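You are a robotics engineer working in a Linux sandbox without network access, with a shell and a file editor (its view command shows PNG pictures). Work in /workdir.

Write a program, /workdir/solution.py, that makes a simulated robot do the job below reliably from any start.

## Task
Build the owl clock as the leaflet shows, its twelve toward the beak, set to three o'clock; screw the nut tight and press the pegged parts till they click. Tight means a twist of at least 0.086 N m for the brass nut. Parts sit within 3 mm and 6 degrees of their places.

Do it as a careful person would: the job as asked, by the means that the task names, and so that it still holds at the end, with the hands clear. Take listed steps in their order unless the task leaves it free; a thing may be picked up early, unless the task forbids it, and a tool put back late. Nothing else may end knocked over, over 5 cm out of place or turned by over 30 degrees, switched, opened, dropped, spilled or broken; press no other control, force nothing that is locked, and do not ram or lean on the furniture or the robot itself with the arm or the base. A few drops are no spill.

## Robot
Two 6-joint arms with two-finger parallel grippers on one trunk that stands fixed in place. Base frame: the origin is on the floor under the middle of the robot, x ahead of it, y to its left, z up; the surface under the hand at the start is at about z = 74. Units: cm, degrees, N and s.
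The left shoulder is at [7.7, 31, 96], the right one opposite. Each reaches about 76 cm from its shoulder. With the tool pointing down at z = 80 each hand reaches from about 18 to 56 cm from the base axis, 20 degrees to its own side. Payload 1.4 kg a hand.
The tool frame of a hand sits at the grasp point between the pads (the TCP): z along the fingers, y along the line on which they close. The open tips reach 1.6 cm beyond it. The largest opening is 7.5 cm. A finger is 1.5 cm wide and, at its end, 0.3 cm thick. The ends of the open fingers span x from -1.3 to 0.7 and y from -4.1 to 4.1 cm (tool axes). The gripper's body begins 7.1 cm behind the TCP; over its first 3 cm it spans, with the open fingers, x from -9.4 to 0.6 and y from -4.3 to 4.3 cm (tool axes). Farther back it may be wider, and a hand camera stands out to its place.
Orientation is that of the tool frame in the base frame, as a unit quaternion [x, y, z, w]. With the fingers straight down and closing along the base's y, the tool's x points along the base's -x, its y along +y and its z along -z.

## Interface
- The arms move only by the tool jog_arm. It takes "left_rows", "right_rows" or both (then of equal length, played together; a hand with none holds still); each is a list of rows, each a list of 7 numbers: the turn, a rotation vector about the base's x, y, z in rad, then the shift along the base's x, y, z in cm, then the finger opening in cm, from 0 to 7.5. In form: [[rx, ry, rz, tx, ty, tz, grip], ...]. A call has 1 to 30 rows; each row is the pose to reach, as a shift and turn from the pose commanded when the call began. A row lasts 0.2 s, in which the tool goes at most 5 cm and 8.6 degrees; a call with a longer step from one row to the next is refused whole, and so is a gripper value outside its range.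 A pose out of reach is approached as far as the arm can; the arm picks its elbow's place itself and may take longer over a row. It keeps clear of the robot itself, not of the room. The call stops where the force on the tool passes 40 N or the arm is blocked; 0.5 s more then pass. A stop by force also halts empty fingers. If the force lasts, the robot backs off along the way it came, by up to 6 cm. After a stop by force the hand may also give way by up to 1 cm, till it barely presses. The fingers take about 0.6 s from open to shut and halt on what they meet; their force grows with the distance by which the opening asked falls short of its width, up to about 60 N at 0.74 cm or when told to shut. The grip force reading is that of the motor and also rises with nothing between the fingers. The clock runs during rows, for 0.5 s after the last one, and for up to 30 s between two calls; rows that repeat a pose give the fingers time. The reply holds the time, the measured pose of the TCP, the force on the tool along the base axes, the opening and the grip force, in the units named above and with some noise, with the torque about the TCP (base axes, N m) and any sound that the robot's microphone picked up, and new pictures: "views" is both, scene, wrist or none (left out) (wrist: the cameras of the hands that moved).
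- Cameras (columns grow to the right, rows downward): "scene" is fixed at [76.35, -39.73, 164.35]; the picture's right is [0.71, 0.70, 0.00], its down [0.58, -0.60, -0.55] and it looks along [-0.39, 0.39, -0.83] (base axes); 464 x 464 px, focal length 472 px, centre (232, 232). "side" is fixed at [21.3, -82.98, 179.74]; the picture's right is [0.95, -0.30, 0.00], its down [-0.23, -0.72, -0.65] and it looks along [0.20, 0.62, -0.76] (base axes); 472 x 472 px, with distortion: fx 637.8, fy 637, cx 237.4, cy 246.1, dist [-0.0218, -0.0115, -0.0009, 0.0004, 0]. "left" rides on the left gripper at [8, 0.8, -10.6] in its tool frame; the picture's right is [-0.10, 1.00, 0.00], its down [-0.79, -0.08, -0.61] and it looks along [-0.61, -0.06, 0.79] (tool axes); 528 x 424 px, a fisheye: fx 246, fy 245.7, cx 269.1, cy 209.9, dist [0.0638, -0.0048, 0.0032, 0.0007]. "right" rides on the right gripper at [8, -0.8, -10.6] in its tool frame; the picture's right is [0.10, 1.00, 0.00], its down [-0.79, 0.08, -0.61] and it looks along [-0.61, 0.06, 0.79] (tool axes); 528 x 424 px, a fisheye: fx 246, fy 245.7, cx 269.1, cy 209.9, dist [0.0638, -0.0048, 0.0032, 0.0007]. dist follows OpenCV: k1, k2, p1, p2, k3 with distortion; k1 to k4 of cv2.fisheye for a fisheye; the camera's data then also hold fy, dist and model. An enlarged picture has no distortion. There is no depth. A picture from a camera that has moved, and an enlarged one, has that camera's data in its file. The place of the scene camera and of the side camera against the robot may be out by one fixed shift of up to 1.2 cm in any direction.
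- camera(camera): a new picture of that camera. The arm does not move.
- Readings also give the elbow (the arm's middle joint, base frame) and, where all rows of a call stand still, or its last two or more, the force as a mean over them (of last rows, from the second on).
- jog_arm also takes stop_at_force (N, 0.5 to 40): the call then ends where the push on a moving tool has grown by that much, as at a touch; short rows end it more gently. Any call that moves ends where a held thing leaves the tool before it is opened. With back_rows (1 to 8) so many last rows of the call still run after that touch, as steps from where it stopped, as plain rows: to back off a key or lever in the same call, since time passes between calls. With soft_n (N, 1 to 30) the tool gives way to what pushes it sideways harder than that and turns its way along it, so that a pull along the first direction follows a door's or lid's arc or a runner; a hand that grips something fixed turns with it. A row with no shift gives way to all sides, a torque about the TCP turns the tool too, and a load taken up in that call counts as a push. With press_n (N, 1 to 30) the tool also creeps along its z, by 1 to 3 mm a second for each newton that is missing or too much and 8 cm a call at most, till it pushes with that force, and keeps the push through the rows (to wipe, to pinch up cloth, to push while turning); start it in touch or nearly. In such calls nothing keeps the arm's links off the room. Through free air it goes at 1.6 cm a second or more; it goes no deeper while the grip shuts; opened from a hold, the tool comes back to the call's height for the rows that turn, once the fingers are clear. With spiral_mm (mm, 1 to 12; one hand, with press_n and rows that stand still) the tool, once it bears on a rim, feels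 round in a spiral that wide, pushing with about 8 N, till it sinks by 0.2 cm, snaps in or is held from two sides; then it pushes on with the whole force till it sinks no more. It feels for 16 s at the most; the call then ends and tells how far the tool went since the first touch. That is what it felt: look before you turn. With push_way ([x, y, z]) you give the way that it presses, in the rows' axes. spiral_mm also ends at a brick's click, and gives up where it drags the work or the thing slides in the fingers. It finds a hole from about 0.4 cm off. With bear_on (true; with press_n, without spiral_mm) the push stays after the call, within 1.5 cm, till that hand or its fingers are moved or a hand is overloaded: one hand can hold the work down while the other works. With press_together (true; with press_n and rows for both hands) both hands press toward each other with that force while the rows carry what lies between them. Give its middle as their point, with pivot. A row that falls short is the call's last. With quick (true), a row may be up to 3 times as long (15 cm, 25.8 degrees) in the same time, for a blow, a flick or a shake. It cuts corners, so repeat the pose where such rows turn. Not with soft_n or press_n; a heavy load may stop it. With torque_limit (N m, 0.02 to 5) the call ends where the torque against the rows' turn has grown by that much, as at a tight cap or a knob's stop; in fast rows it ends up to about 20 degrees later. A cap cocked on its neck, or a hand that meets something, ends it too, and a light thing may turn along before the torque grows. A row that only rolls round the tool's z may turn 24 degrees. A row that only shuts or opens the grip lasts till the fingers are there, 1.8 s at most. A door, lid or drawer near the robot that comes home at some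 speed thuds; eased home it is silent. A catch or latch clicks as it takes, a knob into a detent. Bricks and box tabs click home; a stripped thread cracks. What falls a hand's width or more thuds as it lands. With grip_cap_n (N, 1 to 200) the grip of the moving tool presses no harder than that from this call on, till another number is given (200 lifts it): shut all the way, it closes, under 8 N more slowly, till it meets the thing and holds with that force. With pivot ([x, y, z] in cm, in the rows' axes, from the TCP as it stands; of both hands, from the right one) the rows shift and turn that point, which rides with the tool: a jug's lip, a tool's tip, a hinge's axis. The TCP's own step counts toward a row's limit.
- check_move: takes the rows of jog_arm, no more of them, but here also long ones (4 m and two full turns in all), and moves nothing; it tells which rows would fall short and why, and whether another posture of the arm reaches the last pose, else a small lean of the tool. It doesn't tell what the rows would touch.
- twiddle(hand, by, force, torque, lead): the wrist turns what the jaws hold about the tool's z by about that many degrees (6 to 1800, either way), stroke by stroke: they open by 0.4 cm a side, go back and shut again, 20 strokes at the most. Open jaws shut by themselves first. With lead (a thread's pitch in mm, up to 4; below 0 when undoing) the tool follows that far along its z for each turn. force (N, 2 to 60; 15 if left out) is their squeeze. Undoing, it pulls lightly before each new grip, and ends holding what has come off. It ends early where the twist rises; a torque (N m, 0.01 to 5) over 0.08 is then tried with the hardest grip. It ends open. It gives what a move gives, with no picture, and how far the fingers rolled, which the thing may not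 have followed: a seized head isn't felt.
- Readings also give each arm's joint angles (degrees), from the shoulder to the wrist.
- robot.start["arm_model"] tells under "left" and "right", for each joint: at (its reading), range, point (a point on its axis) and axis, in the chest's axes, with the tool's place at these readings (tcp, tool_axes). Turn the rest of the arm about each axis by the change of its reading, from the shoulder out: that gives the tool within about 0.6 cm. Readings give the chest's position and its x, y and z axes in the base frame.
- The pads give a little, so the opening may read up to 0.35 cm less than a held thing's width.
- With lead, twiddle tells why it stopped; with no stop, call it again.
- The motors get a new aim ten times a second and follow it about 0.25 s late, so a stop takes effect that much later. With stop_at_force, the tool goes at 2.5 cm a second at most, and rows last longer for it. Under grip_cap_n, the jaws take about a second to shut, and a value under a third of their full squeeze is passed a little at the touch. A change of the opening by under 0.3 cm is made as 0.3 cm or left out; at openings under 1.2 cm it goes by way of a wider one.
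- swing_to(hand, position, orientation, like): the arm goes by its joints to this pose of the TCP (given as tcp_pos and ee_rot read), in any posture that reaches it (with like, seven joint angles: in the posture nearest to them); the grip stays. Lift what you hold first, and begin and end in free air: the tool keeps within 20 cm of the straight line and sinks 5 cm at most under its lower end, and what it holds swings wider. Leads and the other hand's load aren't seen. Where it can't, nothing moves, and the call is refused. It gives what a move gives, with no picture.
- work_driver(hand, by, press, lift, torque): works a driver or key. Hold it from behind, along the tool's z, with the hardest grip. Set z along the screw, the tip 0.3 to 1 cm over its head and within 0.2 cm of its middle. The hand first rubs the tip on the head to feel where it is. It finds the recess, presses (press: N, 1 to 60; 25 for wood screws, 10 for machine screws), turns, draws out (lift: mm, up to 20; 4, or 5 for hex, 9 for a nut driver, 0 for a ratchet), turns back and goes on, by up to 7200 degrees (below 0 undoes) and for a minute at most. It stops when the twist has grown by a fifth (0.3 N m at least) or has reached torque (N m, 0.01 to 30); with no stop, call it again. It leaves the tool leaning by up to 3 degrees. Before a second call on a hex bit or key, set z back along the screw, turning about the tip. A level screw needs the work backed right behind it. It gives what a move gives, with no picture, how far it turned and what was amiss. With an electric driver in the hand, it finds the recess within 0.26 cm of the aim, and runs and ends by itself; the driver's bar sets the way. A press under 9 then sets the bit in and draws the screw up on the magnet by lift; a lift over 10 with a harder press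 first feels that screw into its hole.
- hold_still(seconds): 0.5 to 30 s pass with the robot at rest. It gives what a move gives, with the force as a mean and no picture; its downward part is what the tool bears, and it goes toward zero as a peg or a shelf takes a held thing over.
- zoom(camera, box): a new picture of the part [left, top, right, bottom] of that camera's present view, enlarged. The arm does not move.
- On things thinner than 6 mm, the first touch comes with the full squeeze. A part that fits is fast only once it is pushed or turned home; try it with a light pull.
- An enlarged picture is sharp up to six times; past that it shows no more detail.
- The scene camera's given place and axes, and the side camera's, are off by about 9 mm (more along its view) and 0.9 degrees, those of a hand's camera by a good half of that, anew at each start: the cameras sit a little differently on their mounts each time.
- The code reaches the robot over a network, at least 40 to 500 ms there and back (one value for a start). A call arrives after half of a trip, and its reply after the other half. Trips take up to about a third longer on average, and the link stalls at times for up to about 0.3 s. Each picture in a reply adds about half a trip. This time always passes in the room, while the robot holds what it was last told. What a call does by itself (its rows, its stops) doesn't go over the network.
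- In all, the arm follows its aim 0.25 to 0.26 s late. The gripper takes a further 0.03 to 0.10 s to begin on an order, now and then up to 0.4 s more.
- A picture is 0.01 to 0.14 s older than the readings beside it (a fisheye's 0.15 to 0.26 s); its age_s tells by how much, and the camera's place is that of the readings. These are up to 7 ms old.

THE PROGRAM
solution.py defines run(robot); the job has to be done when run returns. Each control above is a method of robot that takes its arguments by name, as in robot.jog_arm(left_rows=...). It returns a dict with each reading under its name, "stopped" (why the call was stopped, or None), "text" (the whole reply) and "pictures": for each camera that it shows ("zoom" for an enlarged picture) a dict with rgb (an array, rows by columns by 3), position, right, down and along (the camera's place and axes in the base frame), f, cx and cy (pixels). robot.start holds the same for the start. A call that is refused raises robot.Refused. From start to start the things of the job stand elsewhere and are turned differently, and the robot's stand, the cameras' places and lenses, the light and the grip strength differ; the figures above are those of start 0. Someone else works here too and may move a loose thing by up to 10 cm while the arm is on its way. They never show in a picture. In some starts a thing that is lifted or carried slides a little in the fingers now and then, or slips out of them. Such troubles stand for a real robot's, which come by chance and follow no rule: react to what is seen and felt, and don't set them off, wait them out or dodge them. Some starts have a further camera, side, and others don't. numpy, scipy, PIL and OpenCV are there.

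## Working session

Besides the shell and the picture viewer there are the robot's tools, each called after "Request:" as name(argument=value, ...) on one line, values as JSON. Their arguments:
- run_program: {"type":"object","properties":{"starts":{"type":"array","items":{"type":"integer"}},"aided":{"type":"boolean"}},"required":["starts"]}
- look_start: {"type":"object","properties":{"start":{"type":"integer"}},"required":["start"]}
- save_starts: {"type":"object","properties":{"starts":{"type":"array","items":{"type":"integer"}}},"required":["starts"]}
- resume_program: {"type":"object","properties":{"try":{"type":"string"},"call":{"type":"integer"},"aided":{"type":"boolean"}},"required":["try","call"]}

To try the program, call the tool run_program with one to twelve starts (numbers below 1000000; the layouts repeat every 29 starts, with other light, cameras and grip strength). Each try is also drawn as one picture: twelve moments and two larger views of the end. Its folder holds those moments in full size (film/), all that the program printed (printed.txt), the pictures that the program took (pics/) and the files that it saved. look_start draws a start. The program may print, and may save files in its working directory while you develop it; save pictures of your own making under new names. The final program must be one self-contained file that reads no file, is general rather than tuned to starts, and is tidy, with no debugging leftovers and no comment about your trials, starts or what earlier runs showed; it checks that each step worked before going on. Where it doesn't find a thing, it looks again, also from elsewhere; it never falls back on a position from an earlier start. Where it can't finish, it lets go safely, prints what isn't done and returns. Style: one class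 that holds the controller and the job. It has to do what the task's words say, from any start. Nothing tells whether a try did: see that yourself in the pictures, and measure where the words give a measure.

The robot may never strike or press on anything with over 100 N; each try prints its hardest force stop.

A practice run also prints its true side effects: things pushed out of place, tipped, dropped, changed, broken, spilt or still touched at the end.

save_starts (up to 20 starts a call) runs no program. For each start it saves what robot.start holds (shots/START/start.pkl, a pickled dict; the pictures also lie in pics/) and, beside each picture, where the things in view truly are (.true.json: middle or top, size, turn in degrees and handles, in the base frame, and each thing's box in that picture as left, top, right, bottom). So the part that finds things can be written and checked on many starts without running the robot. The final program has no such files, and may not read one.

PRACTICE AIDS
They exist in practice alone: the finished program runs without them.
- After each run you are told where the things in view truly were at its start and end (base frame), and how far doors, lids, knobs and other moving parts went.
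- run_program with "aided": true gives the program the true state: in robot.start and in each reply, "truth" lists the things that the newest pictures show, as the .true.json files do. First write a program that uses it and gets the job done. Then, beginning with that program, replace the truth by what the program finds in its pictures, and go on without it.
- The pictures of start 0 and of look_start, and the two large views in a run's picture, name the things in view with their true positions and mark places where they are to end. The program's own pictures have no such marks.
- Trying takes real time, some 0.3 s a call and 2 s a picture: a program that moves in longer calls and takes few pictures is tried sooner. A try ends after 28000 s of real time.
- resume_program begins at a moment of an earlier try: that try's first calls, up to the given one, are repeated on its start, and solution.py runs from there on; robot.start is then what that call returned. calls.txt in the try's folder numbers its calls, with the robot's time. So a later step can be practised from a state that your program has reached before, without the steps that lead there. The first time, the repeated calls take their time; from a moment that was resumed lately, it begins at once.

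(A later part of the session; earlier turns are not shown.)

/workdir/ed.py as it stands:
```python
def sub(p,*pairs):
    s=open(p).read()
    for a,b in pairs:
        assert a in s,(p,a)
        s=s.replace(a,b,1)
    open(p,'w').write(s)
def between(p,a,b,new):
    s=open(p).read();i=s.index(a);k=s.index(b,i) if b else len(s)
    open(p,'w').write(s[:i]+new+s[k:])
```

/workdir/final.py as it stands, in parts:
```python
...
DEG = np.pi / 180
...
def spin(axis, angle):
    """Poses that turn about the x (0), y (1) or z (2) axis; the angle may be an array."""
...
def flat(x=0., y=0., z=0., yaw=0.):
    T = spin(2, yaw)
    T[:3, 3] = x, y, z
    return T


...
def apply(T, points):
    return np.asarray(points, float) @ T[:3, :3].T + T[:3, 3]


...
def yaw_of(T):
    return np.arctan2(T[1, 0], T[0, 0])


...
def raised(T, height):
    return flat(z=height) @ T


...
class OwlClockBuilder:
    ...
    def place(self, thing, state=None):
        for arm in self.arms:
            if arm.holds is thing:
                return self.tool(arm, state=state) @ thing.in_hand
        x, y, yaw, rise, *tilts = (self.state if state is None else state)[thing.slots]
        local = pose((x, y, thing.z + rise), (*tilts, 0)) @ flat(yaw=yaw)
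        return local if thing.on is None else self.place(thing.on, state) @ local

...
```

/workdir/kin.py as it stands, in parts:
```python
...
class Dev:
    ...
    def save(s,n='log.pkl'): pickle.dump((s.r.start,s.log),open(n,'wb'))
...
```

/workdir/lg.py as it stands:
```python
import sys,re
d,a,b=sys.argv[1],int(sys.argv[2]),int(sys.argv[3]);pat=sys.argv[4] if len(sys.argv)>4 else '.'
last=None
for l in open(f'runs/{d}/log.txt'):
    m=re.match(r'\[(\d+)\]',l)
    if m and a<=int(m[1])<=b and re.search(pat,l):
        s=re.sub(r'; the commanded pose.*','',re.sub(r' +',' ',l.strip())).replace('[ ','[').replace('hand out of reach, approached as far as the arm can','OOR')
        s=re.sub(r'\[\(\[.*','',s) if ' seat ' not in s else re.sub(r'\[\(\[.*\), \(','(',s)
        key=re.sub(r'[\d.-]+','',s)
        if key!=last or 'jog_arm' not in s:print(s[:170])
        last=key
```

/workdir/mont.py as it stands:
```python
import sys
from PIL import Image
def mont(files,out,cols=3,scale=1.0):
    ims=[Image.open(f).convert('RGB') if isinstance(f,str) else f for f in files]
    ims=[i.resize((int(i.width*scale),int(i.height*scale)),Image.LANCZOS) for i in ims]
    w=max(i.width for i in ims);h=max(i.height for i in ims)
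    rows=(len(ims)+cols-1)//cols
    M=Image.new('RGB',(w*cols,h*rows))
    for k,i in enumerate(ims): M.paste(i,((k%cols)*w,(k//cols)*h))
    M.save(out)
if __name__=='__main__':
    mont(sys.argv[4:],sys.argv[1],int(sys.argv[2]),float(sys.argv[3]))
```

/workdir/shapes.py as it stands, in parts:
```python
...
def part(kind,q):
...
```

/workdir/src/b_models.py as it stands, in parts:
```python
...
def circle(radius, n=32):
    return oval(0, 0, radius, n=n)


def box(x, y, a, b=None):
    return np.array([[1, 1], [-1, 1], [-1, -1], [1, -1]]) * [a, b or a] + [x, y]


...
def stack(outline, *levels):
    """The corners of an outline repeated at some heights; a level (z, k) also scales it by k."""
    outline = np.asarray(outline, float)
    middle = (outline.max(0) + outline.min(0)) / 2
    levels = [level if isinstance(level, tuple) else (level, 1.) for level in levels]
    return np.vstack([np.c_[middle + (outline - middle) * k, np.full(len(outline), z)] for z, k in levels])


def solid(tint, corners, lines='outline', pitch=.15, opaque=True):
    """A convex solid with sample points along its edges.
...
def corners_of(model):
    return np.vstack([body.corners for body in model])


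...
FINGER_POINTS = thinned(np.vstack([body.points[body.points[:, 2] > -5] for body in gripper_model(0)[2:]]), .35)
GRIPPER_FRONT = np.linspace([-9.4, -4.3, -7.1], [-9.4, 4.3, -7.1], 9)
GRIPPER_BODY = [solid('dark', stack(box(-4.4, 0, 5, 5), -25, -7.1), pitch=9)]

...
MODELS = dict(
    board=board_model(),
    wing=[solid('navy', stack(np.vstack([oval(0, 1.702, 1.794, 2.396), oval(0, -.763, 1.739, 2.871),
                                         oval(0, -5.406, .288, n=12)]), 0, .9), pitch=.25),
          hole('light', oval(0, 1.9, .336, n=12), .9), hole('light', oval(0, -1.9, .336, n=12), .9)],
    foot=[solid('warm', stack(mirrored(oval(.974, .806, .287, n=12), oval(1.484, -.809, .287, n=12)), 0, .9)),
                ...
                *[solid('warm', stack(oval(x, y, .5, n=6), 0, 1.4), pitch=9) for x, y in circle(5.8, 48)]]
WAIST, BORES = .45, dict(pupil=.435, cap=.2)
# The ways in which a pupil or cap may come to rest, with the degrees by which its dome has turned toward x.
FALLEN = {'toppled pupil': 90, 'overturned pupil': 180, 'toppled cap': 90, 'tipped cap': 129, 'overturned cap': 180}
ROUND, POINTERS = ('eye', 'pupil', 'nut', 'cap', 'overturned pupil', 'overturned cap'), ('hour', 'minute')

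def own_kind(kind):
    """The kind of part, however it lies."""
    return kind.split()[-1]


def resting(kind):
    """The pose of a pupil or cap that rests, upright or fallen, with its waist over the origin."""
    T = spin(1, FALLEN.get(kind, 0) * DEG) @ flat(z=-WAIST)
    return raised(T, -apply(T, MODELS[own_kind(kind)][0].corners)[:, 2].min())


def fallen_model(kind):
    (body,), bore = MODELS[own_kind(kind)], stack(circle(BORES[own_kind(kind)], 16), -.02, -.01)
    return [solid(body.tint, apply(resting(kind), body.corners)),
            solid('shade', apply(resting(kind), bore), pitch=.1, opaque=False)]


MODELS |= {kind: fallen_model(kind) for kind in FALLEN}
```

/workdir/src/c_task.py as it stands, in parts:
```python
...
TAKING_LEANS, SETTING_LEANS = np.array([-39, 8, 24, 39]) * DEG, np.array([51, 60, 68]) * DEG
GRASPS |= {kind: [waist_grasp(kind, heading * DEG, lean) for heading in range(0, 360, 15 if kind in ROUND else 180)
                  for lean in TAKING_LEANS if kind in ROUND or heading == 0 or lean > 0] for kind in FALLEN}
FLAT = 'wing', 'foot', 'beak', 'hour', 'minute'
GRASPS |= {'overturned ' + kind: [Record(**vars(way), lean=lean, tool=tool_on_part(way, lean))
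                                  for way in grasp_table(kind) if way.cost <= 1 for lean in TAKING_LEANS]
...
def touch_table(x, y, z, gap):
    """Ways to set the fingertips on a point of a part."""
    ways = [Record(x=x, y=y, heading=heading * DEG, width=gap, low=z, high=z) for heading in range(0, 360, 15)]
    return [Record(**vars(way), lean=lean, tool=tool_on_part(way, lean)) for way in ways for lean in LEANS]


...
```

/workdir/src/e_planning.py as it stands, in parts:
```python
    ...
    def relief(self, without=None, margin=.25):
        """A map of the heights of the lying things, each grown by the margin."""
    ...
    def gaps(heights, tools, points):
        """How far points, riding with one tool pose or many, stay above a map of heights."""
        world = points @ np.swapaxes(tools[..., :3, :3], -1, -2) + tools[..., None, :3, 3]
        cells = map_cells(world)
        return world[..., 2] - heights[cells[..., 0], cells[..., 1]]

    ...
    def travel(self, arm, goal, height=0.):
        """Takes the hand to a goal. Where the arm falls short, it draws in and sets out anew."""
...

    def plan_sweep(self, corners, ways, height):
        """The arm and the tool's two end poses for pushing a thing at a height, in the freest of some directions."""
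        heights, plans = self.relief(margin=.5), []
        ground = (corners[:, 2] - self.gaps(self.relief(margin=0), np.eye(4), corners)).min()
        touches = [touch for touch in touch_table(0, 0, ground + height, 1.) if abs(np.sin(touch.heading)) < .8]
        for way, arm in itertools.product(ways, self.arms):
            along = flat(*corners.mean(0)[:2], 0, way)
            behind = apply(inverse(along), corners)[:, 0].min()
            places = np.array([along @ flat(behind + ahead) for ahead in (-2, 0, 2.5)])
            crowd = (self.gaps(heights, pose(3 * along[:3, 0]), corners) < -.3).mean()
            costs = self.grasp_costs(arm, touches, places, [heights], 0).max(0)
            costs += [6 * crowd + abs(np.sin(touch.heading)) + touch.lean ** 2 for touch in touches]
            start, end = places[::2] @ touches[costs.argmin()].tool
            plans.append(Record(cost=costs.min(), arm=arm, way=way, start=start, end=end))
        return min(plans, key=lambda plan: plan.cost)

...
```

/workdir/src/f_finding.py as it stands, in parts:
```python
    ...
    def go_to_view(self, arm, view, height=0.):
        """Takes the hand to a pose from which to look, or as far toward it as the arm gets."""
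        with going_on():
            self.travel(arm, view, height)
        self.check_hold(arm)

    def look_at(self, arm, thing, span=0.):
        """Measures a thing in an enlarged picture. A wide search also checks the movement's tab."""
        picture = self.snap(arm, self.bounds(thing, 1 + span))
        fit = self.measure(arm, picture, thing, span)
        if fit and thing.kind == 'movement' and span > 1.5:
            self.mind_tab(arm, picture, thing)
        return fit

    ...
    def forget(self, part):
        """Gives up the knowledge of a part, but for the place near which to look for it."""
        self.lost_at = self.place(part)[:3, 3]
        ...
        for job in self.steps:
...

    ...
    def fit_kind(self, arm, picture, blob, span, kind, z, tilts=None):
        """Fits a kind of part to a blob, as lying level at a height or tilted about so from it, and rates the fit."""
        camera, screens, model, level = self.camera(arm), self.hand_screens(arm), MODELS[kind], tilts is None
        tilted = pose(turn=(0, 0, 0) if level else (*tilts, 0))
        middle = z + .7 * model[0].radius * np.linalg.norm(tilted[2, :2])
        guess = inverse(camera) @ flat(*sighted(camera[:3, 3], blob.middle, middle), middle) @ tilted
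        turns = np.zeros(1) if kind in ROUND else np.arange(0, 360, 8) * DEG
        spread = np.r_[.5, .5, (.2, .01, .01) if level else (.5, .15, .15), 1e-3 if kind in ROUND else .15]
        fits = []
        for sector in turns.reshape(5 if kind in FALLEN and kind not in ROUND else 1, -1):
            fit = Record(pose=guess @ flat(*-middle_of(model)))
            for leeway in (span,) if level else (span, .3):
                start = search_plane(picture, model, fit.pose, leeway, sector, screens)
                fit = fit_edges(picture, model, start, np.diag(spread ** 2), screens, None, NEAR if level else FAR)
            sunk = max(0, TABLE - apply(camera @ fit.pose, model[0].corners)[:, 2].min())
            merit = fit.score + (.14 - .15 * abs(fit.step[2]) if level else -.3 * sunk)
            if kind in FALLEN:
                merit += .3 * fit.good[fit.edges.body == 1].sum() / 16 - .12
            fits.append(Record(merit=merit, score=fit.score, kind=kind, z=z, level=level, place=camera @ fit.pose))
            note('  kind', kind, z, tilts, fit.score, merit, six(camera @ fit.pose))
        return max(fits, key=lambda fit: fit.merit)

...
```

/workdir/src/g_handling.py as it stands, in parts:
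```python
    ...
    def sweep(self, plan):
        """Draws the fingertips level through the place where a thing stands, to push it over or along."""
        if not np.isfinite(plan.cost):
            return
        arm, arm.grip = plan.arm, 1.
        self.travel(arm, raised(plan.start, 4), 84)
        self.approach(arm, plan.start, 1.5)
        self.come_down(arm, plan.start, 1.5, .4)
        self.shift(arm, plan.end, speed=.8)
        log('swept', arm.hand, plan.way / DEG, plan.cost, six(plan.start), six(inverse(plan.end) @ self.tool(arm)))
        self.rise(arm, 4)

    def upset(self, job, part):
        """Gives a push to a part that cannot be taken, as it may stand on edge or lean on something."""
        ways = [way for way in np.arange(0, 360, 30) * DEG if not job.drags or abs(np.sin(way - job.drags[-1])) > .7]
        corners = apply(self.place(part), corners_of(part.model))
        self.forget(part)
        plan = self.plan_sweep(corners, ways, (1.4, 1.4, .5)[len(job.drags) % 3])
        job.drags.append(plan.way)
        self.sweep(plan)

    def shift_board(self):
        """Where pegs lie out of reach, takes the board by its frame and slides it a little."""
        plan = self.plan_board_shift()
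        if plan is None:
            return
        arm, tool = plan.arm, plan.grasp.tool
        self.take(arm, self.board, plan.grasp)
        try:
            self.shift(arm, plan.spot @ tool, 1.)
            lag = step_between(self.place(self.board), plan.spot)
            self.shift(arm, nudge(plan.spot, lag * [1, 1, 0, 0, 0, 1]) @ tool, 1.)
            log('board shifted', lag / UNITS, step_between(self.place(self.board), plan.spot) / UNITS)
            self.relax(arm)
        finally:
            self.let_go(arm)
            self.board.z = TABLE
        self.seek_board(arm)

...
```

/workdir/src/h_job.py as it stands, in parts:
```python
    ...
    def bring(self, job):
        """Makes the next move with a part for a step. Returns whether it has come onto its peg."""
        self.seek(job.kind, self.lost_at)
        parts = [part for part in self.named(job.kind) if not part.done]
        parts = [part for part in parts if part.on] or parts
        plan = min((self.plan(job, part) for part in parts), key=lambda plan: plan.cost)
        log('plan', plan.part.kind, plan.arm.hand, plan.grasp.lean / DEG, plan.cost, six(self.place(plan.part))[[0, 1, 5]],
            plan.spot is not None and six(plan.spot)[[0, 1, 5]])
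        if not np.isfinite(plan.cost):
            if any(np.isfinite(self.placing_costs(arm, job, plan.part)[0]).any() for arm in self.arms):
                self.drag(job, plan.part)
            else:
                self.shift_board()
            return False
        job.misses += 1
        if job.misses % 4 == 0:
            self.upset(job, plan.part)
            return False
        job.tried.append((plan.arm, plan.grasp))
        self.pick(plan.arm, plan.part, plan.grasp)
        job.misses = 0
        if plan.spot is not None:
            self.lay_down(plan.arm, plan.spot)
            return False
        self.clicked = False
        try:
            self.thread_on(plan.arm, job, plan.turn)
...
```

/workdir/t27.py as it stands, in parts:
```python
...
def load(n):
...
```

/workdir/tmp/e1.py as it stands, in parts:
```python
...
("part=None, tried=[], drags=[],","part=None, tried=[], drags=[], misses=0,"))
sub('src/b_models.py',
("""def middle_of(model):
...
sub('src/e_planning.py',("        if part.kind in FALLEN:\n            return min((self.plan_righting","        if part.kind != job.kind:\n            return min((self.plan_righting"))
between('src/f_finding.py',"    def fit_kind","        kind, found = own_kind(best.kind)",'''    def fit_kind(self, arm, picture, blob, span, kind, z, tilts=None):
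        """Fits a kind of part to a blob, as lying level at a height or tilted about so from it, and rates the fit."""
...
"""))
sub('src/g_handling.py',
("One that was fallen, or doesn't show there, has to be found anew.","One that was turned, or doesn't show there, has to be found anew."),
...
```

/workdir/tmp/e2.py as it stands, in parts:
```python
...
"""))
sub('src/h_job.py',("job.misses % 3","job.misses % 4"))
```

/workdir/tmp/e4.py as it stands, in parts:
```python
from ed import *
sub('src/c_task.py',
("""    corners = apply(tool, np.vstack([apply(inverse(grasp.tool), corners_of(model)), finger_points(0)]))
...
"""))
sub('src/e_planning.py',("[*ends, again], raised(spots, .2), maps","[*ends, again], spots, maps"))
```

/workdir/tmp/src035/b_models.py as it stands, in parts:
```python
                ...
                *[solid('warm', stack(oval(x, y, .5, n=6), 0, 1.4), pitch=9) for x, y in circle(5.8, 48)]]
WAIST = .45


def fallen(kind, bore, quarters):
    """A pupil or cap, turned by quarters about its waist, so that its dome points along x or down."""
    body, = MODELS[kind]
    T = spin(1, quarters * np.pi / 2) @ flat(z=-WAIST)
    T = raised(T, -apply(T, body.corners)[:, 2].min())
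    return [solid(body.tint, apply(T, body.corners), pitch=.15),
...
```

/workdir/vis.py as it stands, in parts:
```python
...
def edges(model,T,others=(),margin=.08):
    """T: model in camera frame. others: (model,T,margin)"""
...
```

Request:
run_program(starts=[60,62,43,67], aided=true)

```text
start 60: the program ran to its end; ended at 1357 s after 567 calls; force stops 3, the hardest at 51 N; side effects: none; picture: runs/039_start60/film.png
truly, at the start (base frame, cm): owl board middle [44.6, 10.7, 75.4], turned -90.0 degrees; clock face middle [46.5, 35.2, 74.7], turned -169.0 degrees; eye disc middle [53.2, -16.5, 74.4], turned 174.0 degrees; eye disc middle [46.2, -40.2, 74.4], turned -65.0 degrees; clock movement middle [33.9, 38.2, 76.6], turned 6.0 degrees; brass nut middle [54.5, 57.1, 74.4], turned 178.0 degrees; hour hand middle [24.6, 33.9, 74.4], turned 145.0 degrees; minute hand middle [34.4, 50.6, 74.4], turned 57.0 degrees; centre cap middle [64.2, 32.6, 74.5], turned -149.0 degrees; owl wing middle [31.7, -9.6, 74.4], turned 10.0 degrees; owl pupil middle [39.1, -10.3, 74.7], turned 116.0 degrees; owl foot middle [25.6, -7.4, 74.5], turned -96.0 degrees; owl wing middle [45.0, -19.6, 74.4], turned 26.0 degrees; owl pupil middle [29.7, -18.5, 74.7], turned 135.0 degrees; owl foot middle [46.5, -30.8, 74.5], turned -92.0 degrees; owl beak middle [36.1, -23.9, 74.6], turned 16.0 degrees
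truly, at the end (base frame, cm): owl board middle [44.7, 10.7, 75.4], turned -90.0 degrees; clock face middle [40.8, 10.7, 77.5], turned -91.0 degrees; eye disc middle [53.2, -16.5, 74.4], turned 174.0 degrees; eye disc middle [46.1, -40.2, 74.4], turned -66.0 degrees; clock movement middle [41.4, 10.7, 77.8], turned -90.0 degrees; brass nut middle [40.7, 10.7, 77.6], turned -65.0 degrees; hour hand middle [40.7, 9.4, 78.5], turned -90.0 degrees; minute hand middle [42.8, 10.7, 79.4], turned -90.0 degrees; centre cap middle [64.2, 32.6, 74.5], turned -149.0 degrees; owl wing middle [40.6, 1.9, 75.7], turned -90.0 degrees; owl pupil middle [39.1, -10.3, 74.7], turned 116.0 degrees; owl foot middle [25.6, -7.4, 74.5], turned -96.0 degrees; owl wing middle [45.5, -19.8, 74.4], turned 27.0 degrees; owl pupil middle [30.2, -16.1, 74.7], turned 114.0 degrees; owl foot middle [43.3, -31.1, 74.5], turned -98.0 degrees; owl beak middle [35.9, -23.6, 75.4], turned 34.0 degrees
[108] Setback: the hand was stopped on its way.
[119] Setback: the hand was stopped on its way.
[130] Setback: the fingers have missed the overturned wing.
[179] Setback: the fingers have missed the overturned foot.
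[189] GAVE UP foot the hand was stopped on its way [([25.6, -7.4, 74.5], -96.0, 0), ([45.9, -30.7, 74.5], -96.0, 0)]
[240] GAVE UP beak the hand was stopped on its way [([35.9, -23.6, 75.4], 34.0, 90)]
[532] Setback: the overturned minute is not where it was.
[567] END {'wing': [[1.2, 0.0]], 'foot': [], 'beak': [], 'eye': [], 'pupil': [], 'movement': [[1.2, 0.0]], 'face': [[2.8, -1.0]], 'nut': [[3.2, 25.0]], 'hour': [[4.1, -90.0]], 'minute': [[5.0, 0.0]], 'cap': []}

start 62: the program ran to its end; ended at 3057 s after 1430 calls; force stops 0; side effects: none; picture: runs/039_start62/film.png
truly, at the start (base frame, cm): owl board middle [57.4, 9.4, 75.4], turned 1.0 degrees; clock face middle [57.7, 41.2, 74.7], turned -102.0 degrees; eye disc middle [58.2, -37.5, 74.4], turned 53.0 degrees; eye disc middle [41.3, -15.4, 74.4], turned 40.0 degrees; clock movement middle [39.5, 60.3, 76.6], turned -166.0 degrees; brass nut middle [45.3, 37.1, 74.4], turned -137.0 degrees; hour hand middle [39.2, 40.3, 74.4], turned 57.0 degrees; minute hand middle [54.6, 27.4, 74.4], turned -81.0 degrees; centre cap middle [42.2, 23.6, 74.5], turned -87.0 degrees; owl wing middle [67.9, -27.7, 74.4], turned 27.0 degrees; owl pupil middle [61.4, -13.6, 74.7], turned 146.0 degrees; owl foot middle [39.2, -30.9, 74.5], turned 99.0 degrees; owl wing middle [52.5, -12.5, 74.4], turned 107.0 degrees; owl pupil middle [41.7, -25.6, 74.7], turned 70.0 degrees; owl foot middle [55.6, -29.7, 74.5], turned 67.0 degrees; owl beak middle [33.2, -29.8, 74.6], turned -30.0 degrees
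truly, at the end (base frame, cm): owl board middle [56.5, 8.5, 75.4], turned -19.0 degrees; clock face middle [55.2, 4.9, 77.5], turned -18.0 degrees; eye disc middle [58.2, -37.5, 74.4], turned 53.0 degrees; eye disc middle [41.3, -15.4, 74.4], turned 40.0 degrees; clock movement middle [55.5, 5.4, 77.8], turned -19.0 degrees; brass nut middle [55.3, 4.8, 77.6], turned -18.0 degrees; hour hand middle [56.5, 4.3, 78.5], turned -19.0 degrees; minute hand middle [55.9, 6.8, 79.4], turned -19.0 degrees; centre cap middle [42.2, 23.6, 74.5], turned -87.0 degrees; owl wing middle [67.9, -27.7, 74.4], turned 27.0 degrees; owl pupil middle [61.4, -13.6, 74.7], turned 146.0 degrees; owl foot middle [55.7, -4.3, 75.7], turned -19.0 degrees; owl wing middle [63.5, 1.8, 75.7], turned -19.0 degrees; owl pupil middle [40.7, -24.5, 74.7], turned 70.0 degrees; owl foot middle [51.1, -27.2, 74.5], turned 70.0 degrees; owl beak middle [39.8, 19.5, 75.4], turned -53.0 degrees
[205] Setback: the wing does not click, and may be upside down.
[399] Setback: the foot does not click, and may be upside down.
[582] Setback: the beak does not click, and may be upside down.
[614] Setback: the beak lies a little elsewhere.
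[614] Setback: the beak is hard to get at.
[646] Setback: the hand does not settle where it should.
[646] Setback: the beak is hard to get at.
[656] Setback: the beak lies a little elsewhere.
[658] Setback: the beak lies a little elsewhere.
[660] Setback: the beak lies a little elsewhere.
[681] Setback: the beak has not kept up with the fingertips.
[687] Setback: the beak lies a little elsewhere.
[689] Setback: the beak is not where it was.
[696] Setback: the beak lies a little elsewhere.
[730] Setback: the hand does not settle where it should.
[730] Setback: the beak is hard to get at.
[736] Setback: the beak is not where it was.
[742] Setback: the beak lies a little elsewhere.
[744] Setback: the beak lies a little elsewhere.
[751] Setback: the beak has gone from under the hand.
[774] Setback: the beak has not kept up with the fingertips.
[815] Setback: the beak has not kept up with the fingertips.
[822] Setback: the beak is not where it was.
[843] Setback: the beak has not kept up with the fingertips.
[849] Setback: the beak lies a little elsewhere.
[883] Setback: the hand does not settle where it should.
[885] Setback: the beak is not where it was.
[891] Setback: the beak is not where it was.
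[892] GAVE UP beak the beak cannot be put in its place [([39.8, 19.5, 75.4], -53.0, 90)]
[933] Setback: the movement has not gone onto its peg.
[1430] END {'wing': [[1.2, 0.0]], 'foot': [[1.2, 0.0]], 'beak': [], 'eye': [], 'pupil': [], 'movement': [[1.2, 0.0]], 'face': [[2.8, 1.0]], 'nut': [[3.2, 1.0]], 'hour': [[4.1, -90.0]], 'minute': [[5.0, 0.0]], 'cap': []}

start 43: the program ran to its end; ended at 2002 s after 955 calls; force stops 0; side effects: none; picture: runs/039_start43/film.png
truly, at the start (base frame, cm): owl board middle [39.0, 10.0, 75.4], turned -90.0 degrees; clock face middle [44.2, 30.7, 74.7], turned 2.0 degrees; eye disc middle [40.9, -11.0, 74.4], turned 149.0 degrees; eye disc middle [38.0, -20.3, 74.4], turned 133.0 degrees; clock movement middle [30.7, 35.9, 76.6], turned 113.0 degrees; brass nut middle [42.6, 47.3, 74.4], turned -133.0 degrees; hour hand middle [34.8, 47.4, 74.4], turned 73.0 degrees; minute hand middle [57.4, 43.0, 74.4], turned -28.0 degrees; centre cap middle [33.8, 28.2, 74.5], turned -65.0 degrees; owl wing middle [35.1, -36.9, 74.4], turned 26.0 degrees; owl pupil middle [48.8, -15.5, 74.7], turned -116.0 degrees; owl foot middle [24.8, -11.1, 74.5], turned 108.0 degrees; owl wing middle [58.1, -12.7, 74.4], turned -177.0 degrees; owl pupil middle [58.8, -23.9, 74.7], turned 15.0 degrees; owl foot middle [33.4, -8.0, 74.5], turned 173.0 degrees; owl beak middle [30.5, -27.4, 74.6], turned 123.0 degrees
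truly, at the end (base frame, cm): owl board middle [38.5, 9.6, 75.4], turned -89.0 degrees; clock face middle [34.6, 9.5, 77.5], turned -88.0 degrees; eye disc middle [40.6, -10.4, 74.4], turned 149.0 degrees; eye disc middle [37.9, -20.1, 74.4], turned 133.0 degrees; clock movement middle [35.2, 9.5, 77.8], turned -89.0 degrees; brass nut middle [34.5, 9.5, 77.6], turned 72.0 degrees; hour hand middle [34.6, 8.1, 78.5], turned -88.0 degrees; minute hand middle [36.6, 9.5, 79.4], turned -89.0 degrees; centre cap middle [33.8, 28.2, 74.5], turned -65.0 degrees; owl wing middle [34.6, 0.7, 75.7], turned -89.0 degrees; owl pupil middle [48.8, -15.5, 74.7], turned -116.0 degrees; owl foot middle [24.8, -11.1, 74.5], turned 108.0 degrees; owl wing middle [58.1, -12.7, 74.4], turned -177.0 degrees; owl pupil middle [58.8, -23.9, 74.7], turned 15.0 degrees; owl foot middle [26.2, 5.9, 75.7], turned -88.0 degrees; owl beak middle [42.3, 9.7, 75.8], turned -89.0 degrees
[86] Setback: the overturned wing has gone from under the hand.
[249] Setback: the foot does not click, and may be upside down.
[261] Setback: the fingers have missed the overturned foot.
[272] Setback: the fingers have missed the overturned foot.
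[455] Setback: the beak does not click, and may be upside down.
[652] Setback: the fingers have missed the nut.
[654] Setback: the nut is not where it was.
[955] END {'wing': [[1.2, 0.0]], 'foot': [[1.2, 1.0]], 'beak': [[1.2, 0.0]], 'eye': [], 'pupil': [], 'movement': [[1.2, 0.0]], 'face': [[2.8, 1.0]], 'nut': [[3.2, 161.0]], 'hour': [[4.1, -89.0]], 'minute': [[5.0, 0.0]], 'cap': []}

start 67: the program ran to its end; ended at 4128 s after 1593 calls; force stops 2, the hardest at 40 N; side effects: none; picture: runs/039_start67/film.png
truly, at the start (base frame, cm): owl board middle [41.2, 6.9, 75.4], turned -87.0 degrees; clock face middle [47.4, 54.6, 74.7], turned 62.0 degrees; eye disc middle [33.0, -17.2, 74.4], turned -131.0 degrees; eye disc middle [43.9, -43.6, 74.4], turned -15.0 degrees; clock movement middle [42.6, 27.9, 76.6], turned -115.0 degrees; brass nut middle [29.5, 48.4, 74.4], turned 16.0 degrees; hour hand middle [63.2, 27.3, 74.4], turned 38.0 degrees; minute hand middle [30.7, 25.9, 74.4], turned -82.0 degrees; centre cap middle [36.9, 36.0, 74.5], turned -11.0 degrees; owl wing middle [62.3, 0.1, 74.4], turned 145.0 degrees; owl pupil middle [37.6, -32.7, 74.7], turned 159.0 degrees; owl foot middle [47.4, -21.9, 74.5], turned 101.0 degrees; owl wing middle [69.5, -23.6, 74.4], turned 156.0 degrees; owl pupil middle [49.1, -33.2, 74.7], turned -125.0 degrees; owl foot middle [33.7, -44.5, 74.5], turned 50.0 degrees; owl beak middle [42.6, -31.4, 74.6], turned -59.0 degrees
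truly, at the end (base frame, cm): owl board middle [41.6, 7.6, 75.4], turned -90.0 degrees; clock face middle [37.6, 7.6, 77.5], turned -89.0 degrees; eye disc middle [28.1, -15.9, 74.4], turned -126.0 degrees; eye disc middle [43.9, -43.6, 74.4], turned -15.0 degrees; clock movement middle [38.3, 7.6, 77.8], turned -91.0 degrees; brass nut middle [37.6, 7.6, 77.6], turned 53.0 degrees; hour hand middle [37.6, 6.3, 78.5], turned -91.0 degrees; minute hand middle [39.7, 7.6, 79.4], turned -91.0 degrees; centre cap middle [36.9, 36.0, 74.5], turned -11.0 degrees; owl wing middle [37.5, -1.2, 75.7], turned -90.0 degrees; owl pupil middle [37.6, -32.7, 74.7], turned 159.0 degrees; owl foot middle [47.4, -21.9, 74.5], turned 102.0 degrees; owl wing middle [69.5, -23.6, 74.4], turned 156.0 degrees; owl pupil middle [49.1, -33.2, 74.7], turned -125.0 degrees; owl foot middle [29.1, 4.3, 75.7], turned -90.0 degrees; owl beak middle [29.4, -10.4, 75.4], turned 162.0 degrees
back: the wing does not click, and may be upside down.
[229] Setback: the fingers have missed the overturned wing.
[317] Setback: the foot is not where it was.
[388] Setback: the foot does not click, and may be upside down.
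[419] Setback: the fingers have missed the overturned foot.
[429] Setback: the fingers have missed the overturned foot.
[439] Setback: the fingers have missed the overturned foot.
[518] Setback: the foot does not click, and may be upside down.
[546] Setback: the arm has no room to work.
[560] Setback: the fingers have missed the overturned foot.
[570] Setback: the fingers have missed the overturned foot.
[645] Setback: the foot does not click, and may be upside down.
[673] Setback: the arm has no room to work.
[677] Setback: the arm has no room to work.
[871] Setback: the beak does not click, and may be upside down.
[907] Setback: the beak lies a little elsewhere.
[912] Setback: the beak has gone from under the hand.
[918] Setback: the beak lies a little elsewhere.
[920] Setback: the beak is not where it was.
[930] Setback: the beak lies a little elsewhere.
[964] Setback: the hand was stopped on its way.
[967] Setback: the beak is not where it was.
[989] Setback: the hand was stopped on its way.
[1005] Setback: the beak has not kept up with the fingertips.
[1021] Setback: the beak has not kept up with the fingertips.
[1038] Setback: the beak has not kept up with the fingertips.
[1056] Setback: the beak has not kept up with the fingertips.
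[1075] Setback: the beak has not kept up with the fingertips.
[1092] Setback: the beak has not kept up with the fingertips.
[1100] Setback: the beak is not where it was.
[1109] Setback: the beak lies a little elsewhere.
[1115] Setback: the beak is not where it was.
[1122] Setback: the beak is not where it was.
[1130] Setback: the beak is not where it was.
[1146] Setback: the beak has not kept up with the fingertips.
[1172] Setback: the beak is not where it was.
[1178] Setback: the beak is not where it was.
[1185] Setback: the beak is hard to get at.
[1194] Setback: the arm has no room to work.
[1197] Setback: the beak lies a little elsewhere.
[1198] GAVE UP beak the beak cannot be put in its place [([29.4, -10.4, 75.4], 162.0, 90)]
[1211] Setback: the movement has left the fingers.
[1593] END {'wing': [[1.2, 0.0]], 'foot': [[1.2, 0.0]], 'beak': [], 'eye': [], 'pupil': [], 'movement': [[1.2, -1.0]], 'face': [[2.8, 1.0]], 'nut': [[3.2, 143.0]], 'hour': [[4.1, -91.0]], 'minute': [[5.0, -1.0]], 'cap': []}
```

```bash
cd /workdir; grep -E "TRUTH|plan |gripping|gap |swept|PRINT|jog_arm|DONE" runs/039_start60/log.txt | sed -E 's/ +/ /g; s/\[ /[/g; s/near.*//' | awk -F'[][]' '$2<245' | cut -c1-190
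```

```text
[99] plan overturned wing right -39.0 -0.34 [31.14 -8.61 9.46] [37.16 -6.98 43.81]
[107] gripping at [0.78 0.91 -0.89 -0.22 3.85 2.42]
[108] jog_arm stopped in row 1 (right hand): the force on the tool passed its limit at 48 N (the readings are from after the stop); the commanded pose is now the measured one | stopped in ro
[108] PRINT Setback: the hand was stopped on its way.
[108] plan overturned wing right -39.0 1.16 [31.15 -8.63 9.64] [37.16 -6.98 43.81]
[116] gripping at [0.92 0.72 -0.83 -0.08 4.12 1.89]
[118] gap 0.0 3.53 -0.99
[119] jog_arm stopped in row 1 (right hand): the force on the tool passed its limit at 51 N (the readings are from after the stop); the commanded pose is now the measured one | stopped in ro
[119] PRINT Setback: the hand was stopped on its way.
[119] plan overturned wing right -39.0 2.66 [31.09 -8.57 11.78] [37.16 -6.98 43.81]
[127] gripping at [0.62 0.62 -0.54 -0.51 2.71 -0.13]
[129] gap 0.0 3.53 -0.55
[130] PRINT Setback: the fingers have missed the overturned wing.
[130] plan overturned wing right -39.0 4.16 [30.97 -8.54 10.3 ] [37.16 -6.98 43.81]
[136] swept right 60.0 0.0 [27.82 -14.46 76.91 90. -155.88 -0. ] [0.1 -0.11 -0.04 0. 0.09 -0.1 ]
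[138] TRUTH wing [([31.6, -9.7, 74.4], 10.0, 0), ([45.0, -19.6, 74.4], 26.0, 0)] 
[141] plan wing right 8.0 0.09 [31.06 -8.65 9.69] False
[147] gripping at [0.1 -0.07 0.15 -0.13 -0.19 0.06]
[149] gap 3.46 3.53 -0.05
[165] jog_arm None | heard: snap
[170] DONE 0 wing [([8.71, 0.65, 1.2, -1.0], 0)]
[170] plan overturned foot right -39.0 0.05 [46.45 -30.56 -92.43] [46.35 -30.01 61.86]
[176] gripping at [-0.1 -0.04 -0.04 0.06 -0.33 -0.1 ]
[178] gap 4.32 2.88 0.06
[179] PRINT Setback: the fingers have missed the overturned foot.
[179] plan overturned foot right -39.0 0.06 [46.43 -30.58 -92.29] [46.35 -30.01 -76.58]
[187] gripping at [0.31 -0.31 -0.66 0.2 -0.2 -0.63]
[188] jog_arm stopped in row 1 (right hand): the force on the tool passed its limit at 40 N (the readings are from after the stop); the commanded pose is now the measured one | stopped in ro
[189] PRINT GAVE UP foot the hand was stopped on its way [([25.6, -7.4, 74.5], -96.0, 0), ([45.9, -30.7, 74.5], -96.0, 0)]
[189] plan overturned beak right -39.0 0.03 [35.58 -23.25 16.16] [38.35 -26.51 46.72]
[197] gripping at [-0.1 0.01 0.09 0.11 -0.16 0.24]
[199] gap 2.45 2.49 0.11
[212] swept right 124.3 0.0 [39.49 -27.8 77.51 84.09 159.15 0. ] [-0.05 0.04 0.13 -0.14 0.23 0.05]
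[214] TRUTH beak [([35.9, -23.6, 75.4], 34.0, 90)] 
[217] plan beak right 45.0 4.96 [35.04 -23.12 -91.96] [34. -10. -100.]
[239] jog_arm stopped in row 5 (right hand): the arm was blocked (hand on something outside); the commanded pose is now the measured one | stopped in row 5 (right hand): the arm was blocked 
[240] PRINT GAVE UP beak the hand was stopped on its way [([35.9, -23.6, 75.4], 34.0, 90)]
[240] plan movement left 8.0 0.09 [33.5 37.73 6.53] False
```

```bash
cd /workdir && for s in 60 62 43 67; do echo == $s; grep -E "TRUTH (nut|hour|minute)|plan (overturned )?(nut|hour|minute)|DONE 1[123]|swept" runs/039_start$s/log.txt | sed -E 's/ +/ /g; s/\[ /[/g; s/near.*//' | grep -E "TRUTH|DONE" | cut -c1-110; done
```

```text
== 60
[323] TRUTH nut [([48.0, 49.3, 75.6], -162.0, 89)] 
[474] DONE 11 nut [([0.0, -0.05, 3.2, 25.0], 180)]
[499] TRUTH hour [([30.6, 29.0, 74.4], 172.0, 0)] 
[530] DONE 12 hour [([-0.08, -0.05, 4.1, -90.0], 0)]
[533] TRUTH minute [([34.5, 45.1, 74.4], 53.0, 0)] 
[565] DONE 13 minute [([0.0, -0.12, 5.0, 0.0], 0)]
== 62
[1042] TRUTH nut [([45.1, 38.7, 74.4], -54.0, 180)] 
[1281] DONE 11 nut [([0.07, 0.06, 3.2, 1.0], 180)]
[1307] TRUTH hour [([38.5, 36.1, 74.4], -144.0, 0)] 
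[1356] DONE 12 hour [([-0.01, -0.02, 4.1, -90.0], 0)]
[1398] TRUTH minute [([44.2, 34.8, 74.4], 79.0, 0)] 
[1428] DONE 13 minute [([-0.01, -0.02, 5.0, 0.0], 0)]
== 43
[636] TRUTH nut [([42.3, 43.5, 75.2], -166.0, 90)] 
[655] TRUTH nut [([43.2, 41.6, 74.4], -127.0, 180)] 
[825] DONE 11 nut [([0.03, -0.05, 3.2, 161.0], 180)]
[850] TRUTH hour [([34.9, 44.6, 74.4], 173.0, 0)] 
[887] DONE 12 hour [([0.05, 0.0, 4.1, -89.0], 0)]
[913] TRUTH minute [([37.7, 35.6, 74.4], -15.0, 0)] 
[953] DONE 13 minute [([0.07, -0.12, 5.0, 0.0], 0)]
== 67
[1298] TRUTH nut [([31.3, 45.6, 74.4], 9.0, 180)] 
[1455] DONE 11 nut [([0.0, -0.05, 3.2, 143.0], 180)]
[1499] TRUTH hour [([42.1, 41.6, 74.4], 93.0, 0)] 
[1530] DONE 12 hour [([-0.08, -0.03, 4.1, -91.0], 0)]
[1555] TRUTH minute [([36.5, 33.2, 74.4], -37.0, 0)] 
[1591] DONE 13 minute [([-0.04, -0.12, 5.0, -1.0], 0)]
```

```bash
cd /workdir && ls runs/039_start60/fits/*.jpg | sed 's/.*fits.//' | awk -F_ '$1>98 && $1<215' | tr '\n' ' '; python mont.py tmp/m.png 4 0.9 runs/039_start60/fits/{0102,0104}_wing.jpg runs/039_start60/fits/{0118,0129}_wing.jpg runs/039_start60/fits/{0174,0178,0183}_foot.jpg runs/039_start60/fits/0199_beak.jpg 2>&1 | tail -1
```

```text
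0099_hour.jpg 0099_pupil.jpg 0101_wing.jpg 0103_wing.jpg 0111_wing.jpg 0113_wing.jpg 0118_wing.jpg 0122_wing.jpg 0124_wing.jpg 0129_wing.jpg 0140_board.jpg 0141_wing.jpg 0143_wing.jpg 0145_wing.jpg 0149_wing.jpg 0151_wing.jpg 0153_board.jpg 0154_board.jpg 0154_wing.jpg 0156_board.jpg 0157_board.jpg 0157_wing.jpg 0169_board.jpg 0170_wing_seat.jpg 0172_foot.jpg 0174_foot.jpg 0178_foot.jpg 0182_foot.jpg 0184_foot.jpg 0193_beak.jpg 0195_beak.jpg 0199_beak.jpg 0201_beak.jpg 0203_beak.jpg FileNotFoundError: [Errno 2] No such file or directory: 'runs/039_start60/fits/0102_wing.jpg'
```

```bash
cd /workdir && python - <<'EOF'
import pickle,cv2,numpy as np
from PIL import Image
fs='0103_wing 0113_wing 0118_wing 0129_wing 0174_foot 0178_foot 0184_foot 0203_beak'.split()
ims=[cv2.resize(cv2.imdecode(pickle.load(open(f'runs/039_start60/fits/{f}.pk2','rb'))[0]['rgb'],1),(360,360)) for f in fs]
Image.fromarray(np.vstack([np.hstack(ims[:4]),np.hstack(ims[4:])])).save('tmp/m.png')
EOF
python lg.py 039_start60 99 130 | cut -c1-170 | head -20; grep -E "^\[(10[0-9]|18[0-9])\]" runs/039_start60/notes.txt | cut -c1-130
```

```text
[99] blob [24.6 33.46] 5.7 False hour 0.92 True [74.] [25.35 33.57 73.82 -0.27 -0.02 55.19]
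[99] SURVEY board:0.5/1 pupil:0.5/0 foot:0.6/0 beak:0.5/-0 wing:0.5/1 pupil:0.5/0 wing:0.5/0 foot:0.5/1 eye:0.4/0 eye:0.4/0 movement:0.5/-0 minute:0.5/-0 face:0.4/-1 nut:
[99] CHECKPOINT survey
[99] working cost 2.56
[99] plan overturned wing right -39.0 -0.34 [31.14 -8.61 9.46] [37.16 -6.98 43.81]
[107] gripping at [0.78 0.91 -0.89 -0.22 3.85 2.42]
[108] jog_arm stopped in row 1 (right hand): the force on the tool passed its limit at 48 N (the readings are from after the stop)
[108] PRINT Setback: the hand was stopped on its way.
[108] plan overturned wing right -39.0 1.16 [31.15 -8.63 9.64] [37.16 -6.98 43.81]
[116] gripping at [0.92 0.72 -0.83 -0.08 4.12 1.89]
[118] gap 0.0 3.53 -0.99
[119] jog_arm stopped in row 1 (right hand): the force on the tool passed its limit at 51 N (the readings are from after the stop)
[119] PRINT Setback: the hand was stopped on its way.
[119] plan overturned wing right -39.0 2.66 [31.09 -8.57 11.78] [37.16 -6.98 43.81]
[127] gripping at [0.62 0.62 -0.54 -0.51 2.71 -0.13]
[129] gap 0.0 3.53 -0.55
[130] PRINT Setback: the fingers have missed the overturned wing.
[130] plan overturned wing right -39.0 4.16 [30.97 -8.54 10.3 ] [37.16 -6.98 43.81]
[102] approach [ 0.    0.1  -0.39 -0.67  0.44  0.19] [-0.27 -0.16]
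[104] approach [-0.   -0.29  0.05 -0.13  0.1   0.1 ] [ 0.02 -0.02]
[107] down [-0.89 -0.2  -1.18]
[183] approach [ 0.04  0.44 -0.67  0.36  0.   -0.14] [-0.16 -0.02]
[187] down [-0.31 -0.16 -0.71]
```

View /workdir/tmp/m.png

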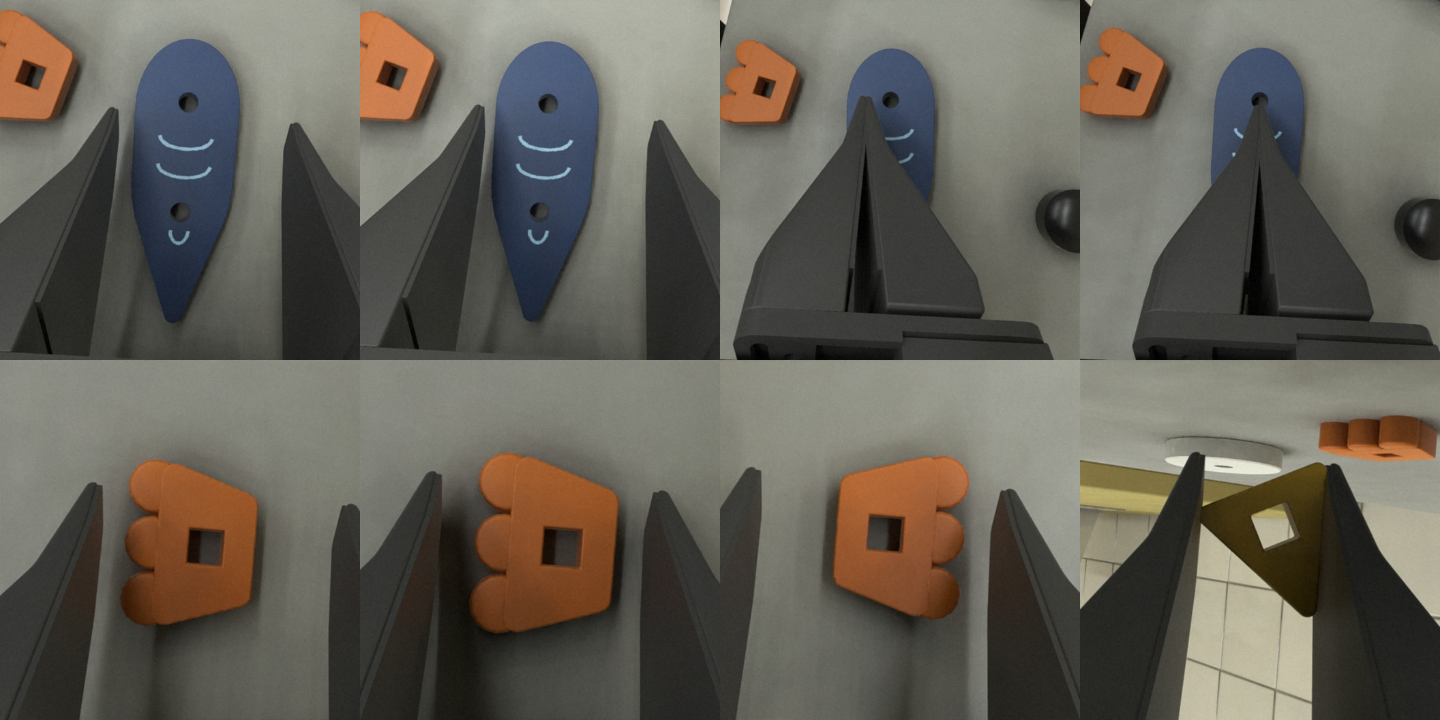

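```bash
cd /workdir && cat > tmp/e5.py <<'EOF'
from ed import *
sub('src/b_models.py',
("GRIPPER_FRONT = np.linspace([-9.4, -4.3, -7.1], [-9.4, 4.3, -7.1], 9)\n",
"""GRIPPER_FRONT = np.array([(x, y * width, z) for y in np.linspace(-1, 1, 9) for x, width, z in
                          ((-5.5, 3.6, -3.6), (-6.8, 4, -4.8), (-8.1, 4.3, -5.9), (-9.4, 4.8, -7.1), (-9.4, 5.5, -9))])
"""))
between('src/b_models.py',"WAIST, BORES =","ROUND, POINTERS",'''WAIST = .45
BORES = dict(pupil=[('shade', circle(.435, 16), -.01)], cap=[('shade', circle(.2, 16), -.01)],
             beak=[('any', box(0, 0, .392), z) for z in (-.01, 1.22)])
# The ways in which a part may come to rest: the degrees by which its top has tipped toward x, after a turn about z.
STANDING = {'standing beak': (90, -90), 'toppled beak': (90, 25.8)}
FALLEN = STANDING | {'toppled pupil': (90, 0), 'overturned pupil': (180, 0),
                     'toppled cap': (90, 0), 'tipped cap': (129, 0), 'overturned cap': (180, 0)}
''')
between('src/b_models.py',"def resting(kind)","MODELS |=",'''def resting(kind):
    """The pose of a fallen part that rests with its waist over the origin."""
    tip, turn = np.array(FALLEN[kind]) * DEG
    T = spin(1, tip) @ flat(z=-WAIST, yaw=turn)
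    return raised(T, -apply(T, MODELS[own_kind(kind)][0].corners)[:, 2].min())


def fallen_model(kind):
    body, T = MODELS[own_kind(kind)][0], resting(kind)
    return [solid(body.tint, apply(T, body.corners)),
            *[solid(tint, apply(T, stack(outline, z - .01, z)), pitch=.1, opaque=False)
              for tint, outline, z in BORES[own_kind(kind)]]]


''')
sub('src/c_task.py',("""                  for lean in TAKING_LEANS if kind in ROUND or heading == 0 or lean > 0] for kind in FALLEN}
""","""                  for lean in TAKING_LEANS if kind in ROUND or heading == 0 or lean > 0]
           for kind in FALLEN if kind not in STANDING}
"""))
sub('src/f_finding.py',("merit += .3 * fit.good[fit.edges.body == 1].sum() / 16 - .12","merit += .3 * fit.good[fit.edges.body > 0].sum() / 16 - .12"))
sub('src/e_planning.py',
("        touches = [touch for touch in touch_table(0, 0, ground + height, 1.) if abs(np.sin(touch.heading)) < .8]\n",
 "        touches, top = touch_table(0, 0, ground + height, 0.), corners[corners[:, 2] > corners[:, 2].max() - .9]\n"),
("along = flat(*corners.mean(0)[:2], 0, way)","along = flat(*top.mean(0)[:2], 0, way)"),
("6 * crowd + abs(np.sin(touch.heading))","6 * crowd + 2 * abs(np.cos(touch.heading))"))
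between('src/g_handling.py',"    def upset(","    def shift_board",'''    def upset(self, job, part):
        """Gives a push to a part that stands on edge, or that may do so or lean on something."""
        def plan():
            return self.plan_sweep(apply(self.place(part), corners_of(part.model)), ways, height, part)

        ways = [way for way in np.arange(0, 360, 30) * DEG if not job.drags or abs(np.sin(way - job.drags[-1])) > .7]
        height = (1.4, .5)[len(job.drags) % 2]
        if part.kind in STANDING:
            ways, height = yaw_of(self.place(part)) + np.array([0, np.pi]), 1.9
        first = plan()
        job.drags.append(first.way)
        if np.isfinite(first.cost):
            self.go_to_view(first.arm, raised(first.start, 5))
            self.look_at(first.arm, part, 1.2)
            self.sweep(plan())
        self.forget(part)

''')
sub('src/g_handling.py',("""        arm, arm.grip = plan.arm, 1.
        self.travel(arm, raised(plan.start, 4), 84)""","""        arm, arm.grip = plan.arm, 0.
        self.travel(arm, raised(plan.start, 5), 83)"""))
sub('src/e_planning.py',("def plan_sweep(self, corners, ways, height):","def plan_sweep(self, corners, ways, height, part=None):"),
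("heights, plans = self.relief(margin=.5), []","heights, plans = self.relief(part, .5), []"),
("self.gaps(self.relief(margin=0), np.eye(4), corners)","self.gaps(self.relief(part, 0), np.eye(4), corners)"))
sub('src/h_job.py',("""        job.misses += 1
        if job.misses % 4 == 0:
            self.upset(job, plan.part)
            return False
""",""),
("""        plan = min((self.plan(job, part) for part in parts)""","""        job.misses += 1
        if parts[-1].kind in STANDING or job.misses % 6 == 0:
            self.upset(job, parts[-1])
            return False
        plan = min((self.plan(job, part) for part in parts)"""))
EOF
PYTHONPATH=. python tmp/e5.py; python build.py; grep -E "blob.*(beak|nut|foot)" runs/039_start62/log.txt | awk -F'[][]' '$2>610 && $2<700' | cut -c1-130 | head -5; ls runs/039_start62/fits/*beak*.pk2 | sed 's/.*fits.//' | awk -F_ '$1>608' | tr '\n' ' '; python t2.py 0 1 2 3 4 5 6 7 8 9 10 11 12 13 14 > tmp/t2_new.txt; grep -c . tmp/t2_new.txt; grep -o "DRAG[a-z]\|NONE" tmp/t2_new.txt | sort | uniq -c; grep -o "=[0-9.]*" tmp/t2_new.txt | tr -d = | awk '{s+=$1;n++; if($1>10)b++} END{print s/n,n,b}'
```

```text
unused globals []
lines 2319 long []
[612] blob [41.82 17.26] 5.6 True beak 0.82 False [74.] [  41.7    17.91   74.64   75.     75.38 -107.09]
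[618] blob [41.81 17.3 ] 5.4 True beak 0.29 True [74.] [ 41.92  17.62  73.99  -0.14  -0.07 -85.22]
[621] blob [42.23 17.4 ] 7.3 True beak 0.85 False [74.] [ 41.55  16.96  74.81 -76.07 -57.14 -74.91]
[651] blob [41.82 17.35] 5.4 True foot 0.27 True [74.] [ 41.87  18.55  73.94  -0.23   0.23 -19.88]
[654] blob [42.26 17.39] 7.7 True beak 0.85 False [74.] [ 41.42  16.92  74.93 -75.27 -58.97 -77.05]
0612_beak.pk2 0614_beak.pk2 0618_beak.pk2 0621_beak.pk2 0623_beak.pk2 0627_beak.pk2 0651_beak.pk2 0654_beak.pk2 0656_beak.pk2 0658_beak.pk2 0660_beak.pk2 0662_beak.pk2 0666_beak.pk2 0667_beak.pk2 0681_beak.pk2 0685_beak.pk2 0687_beak.pk2 0689_beak.pk2 0693_beak.pk2 0696_beak.pk2 0698_beak.pk2 0702_beak.pk2 0703_beak.pk2 0734_beak.pk2 0736_beak.pk2 0740_beak.pk2 0742_beak.pk2 0744_beak.pk2 0746_beak.pk2 0750_beak.pk2 0751_beak.pk2 0755_beak.pk2 0758_beak.pk2 0761_beak.pk2 0763_beak.pk2 0764_beak.pk2 0774_beak.pk2 0779_beak.pk2 0780_beak.pk2 0783_beak.pk2 0793_beak.pk2 0794_beak.pk2 0795_beak.pk2 0798_beak.pk2 0801_beak.pk2 0805_beak.pk2 0815_beak.pk2 0819_beak.pk2 0822_beak.pk2 0827_beak.pk2 0830_beak.pk2 0833_beak.pk2 0835_beak.pk2 0843_beak.pk2 0847_beak.pk2 0849_beak.pk2 0851_beak.pk2 0855_beak.pk2 0856_beak.pk2 0885_beak.pk2 0889_beak.pk2 0891_beak.pk2 1045_beak.pk2 1046_beak.pk2 1311_beak.pk2 1401_beak.pk2 1402_beak.pk2 32
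      3 DRAGr
1.23422 225 2
```

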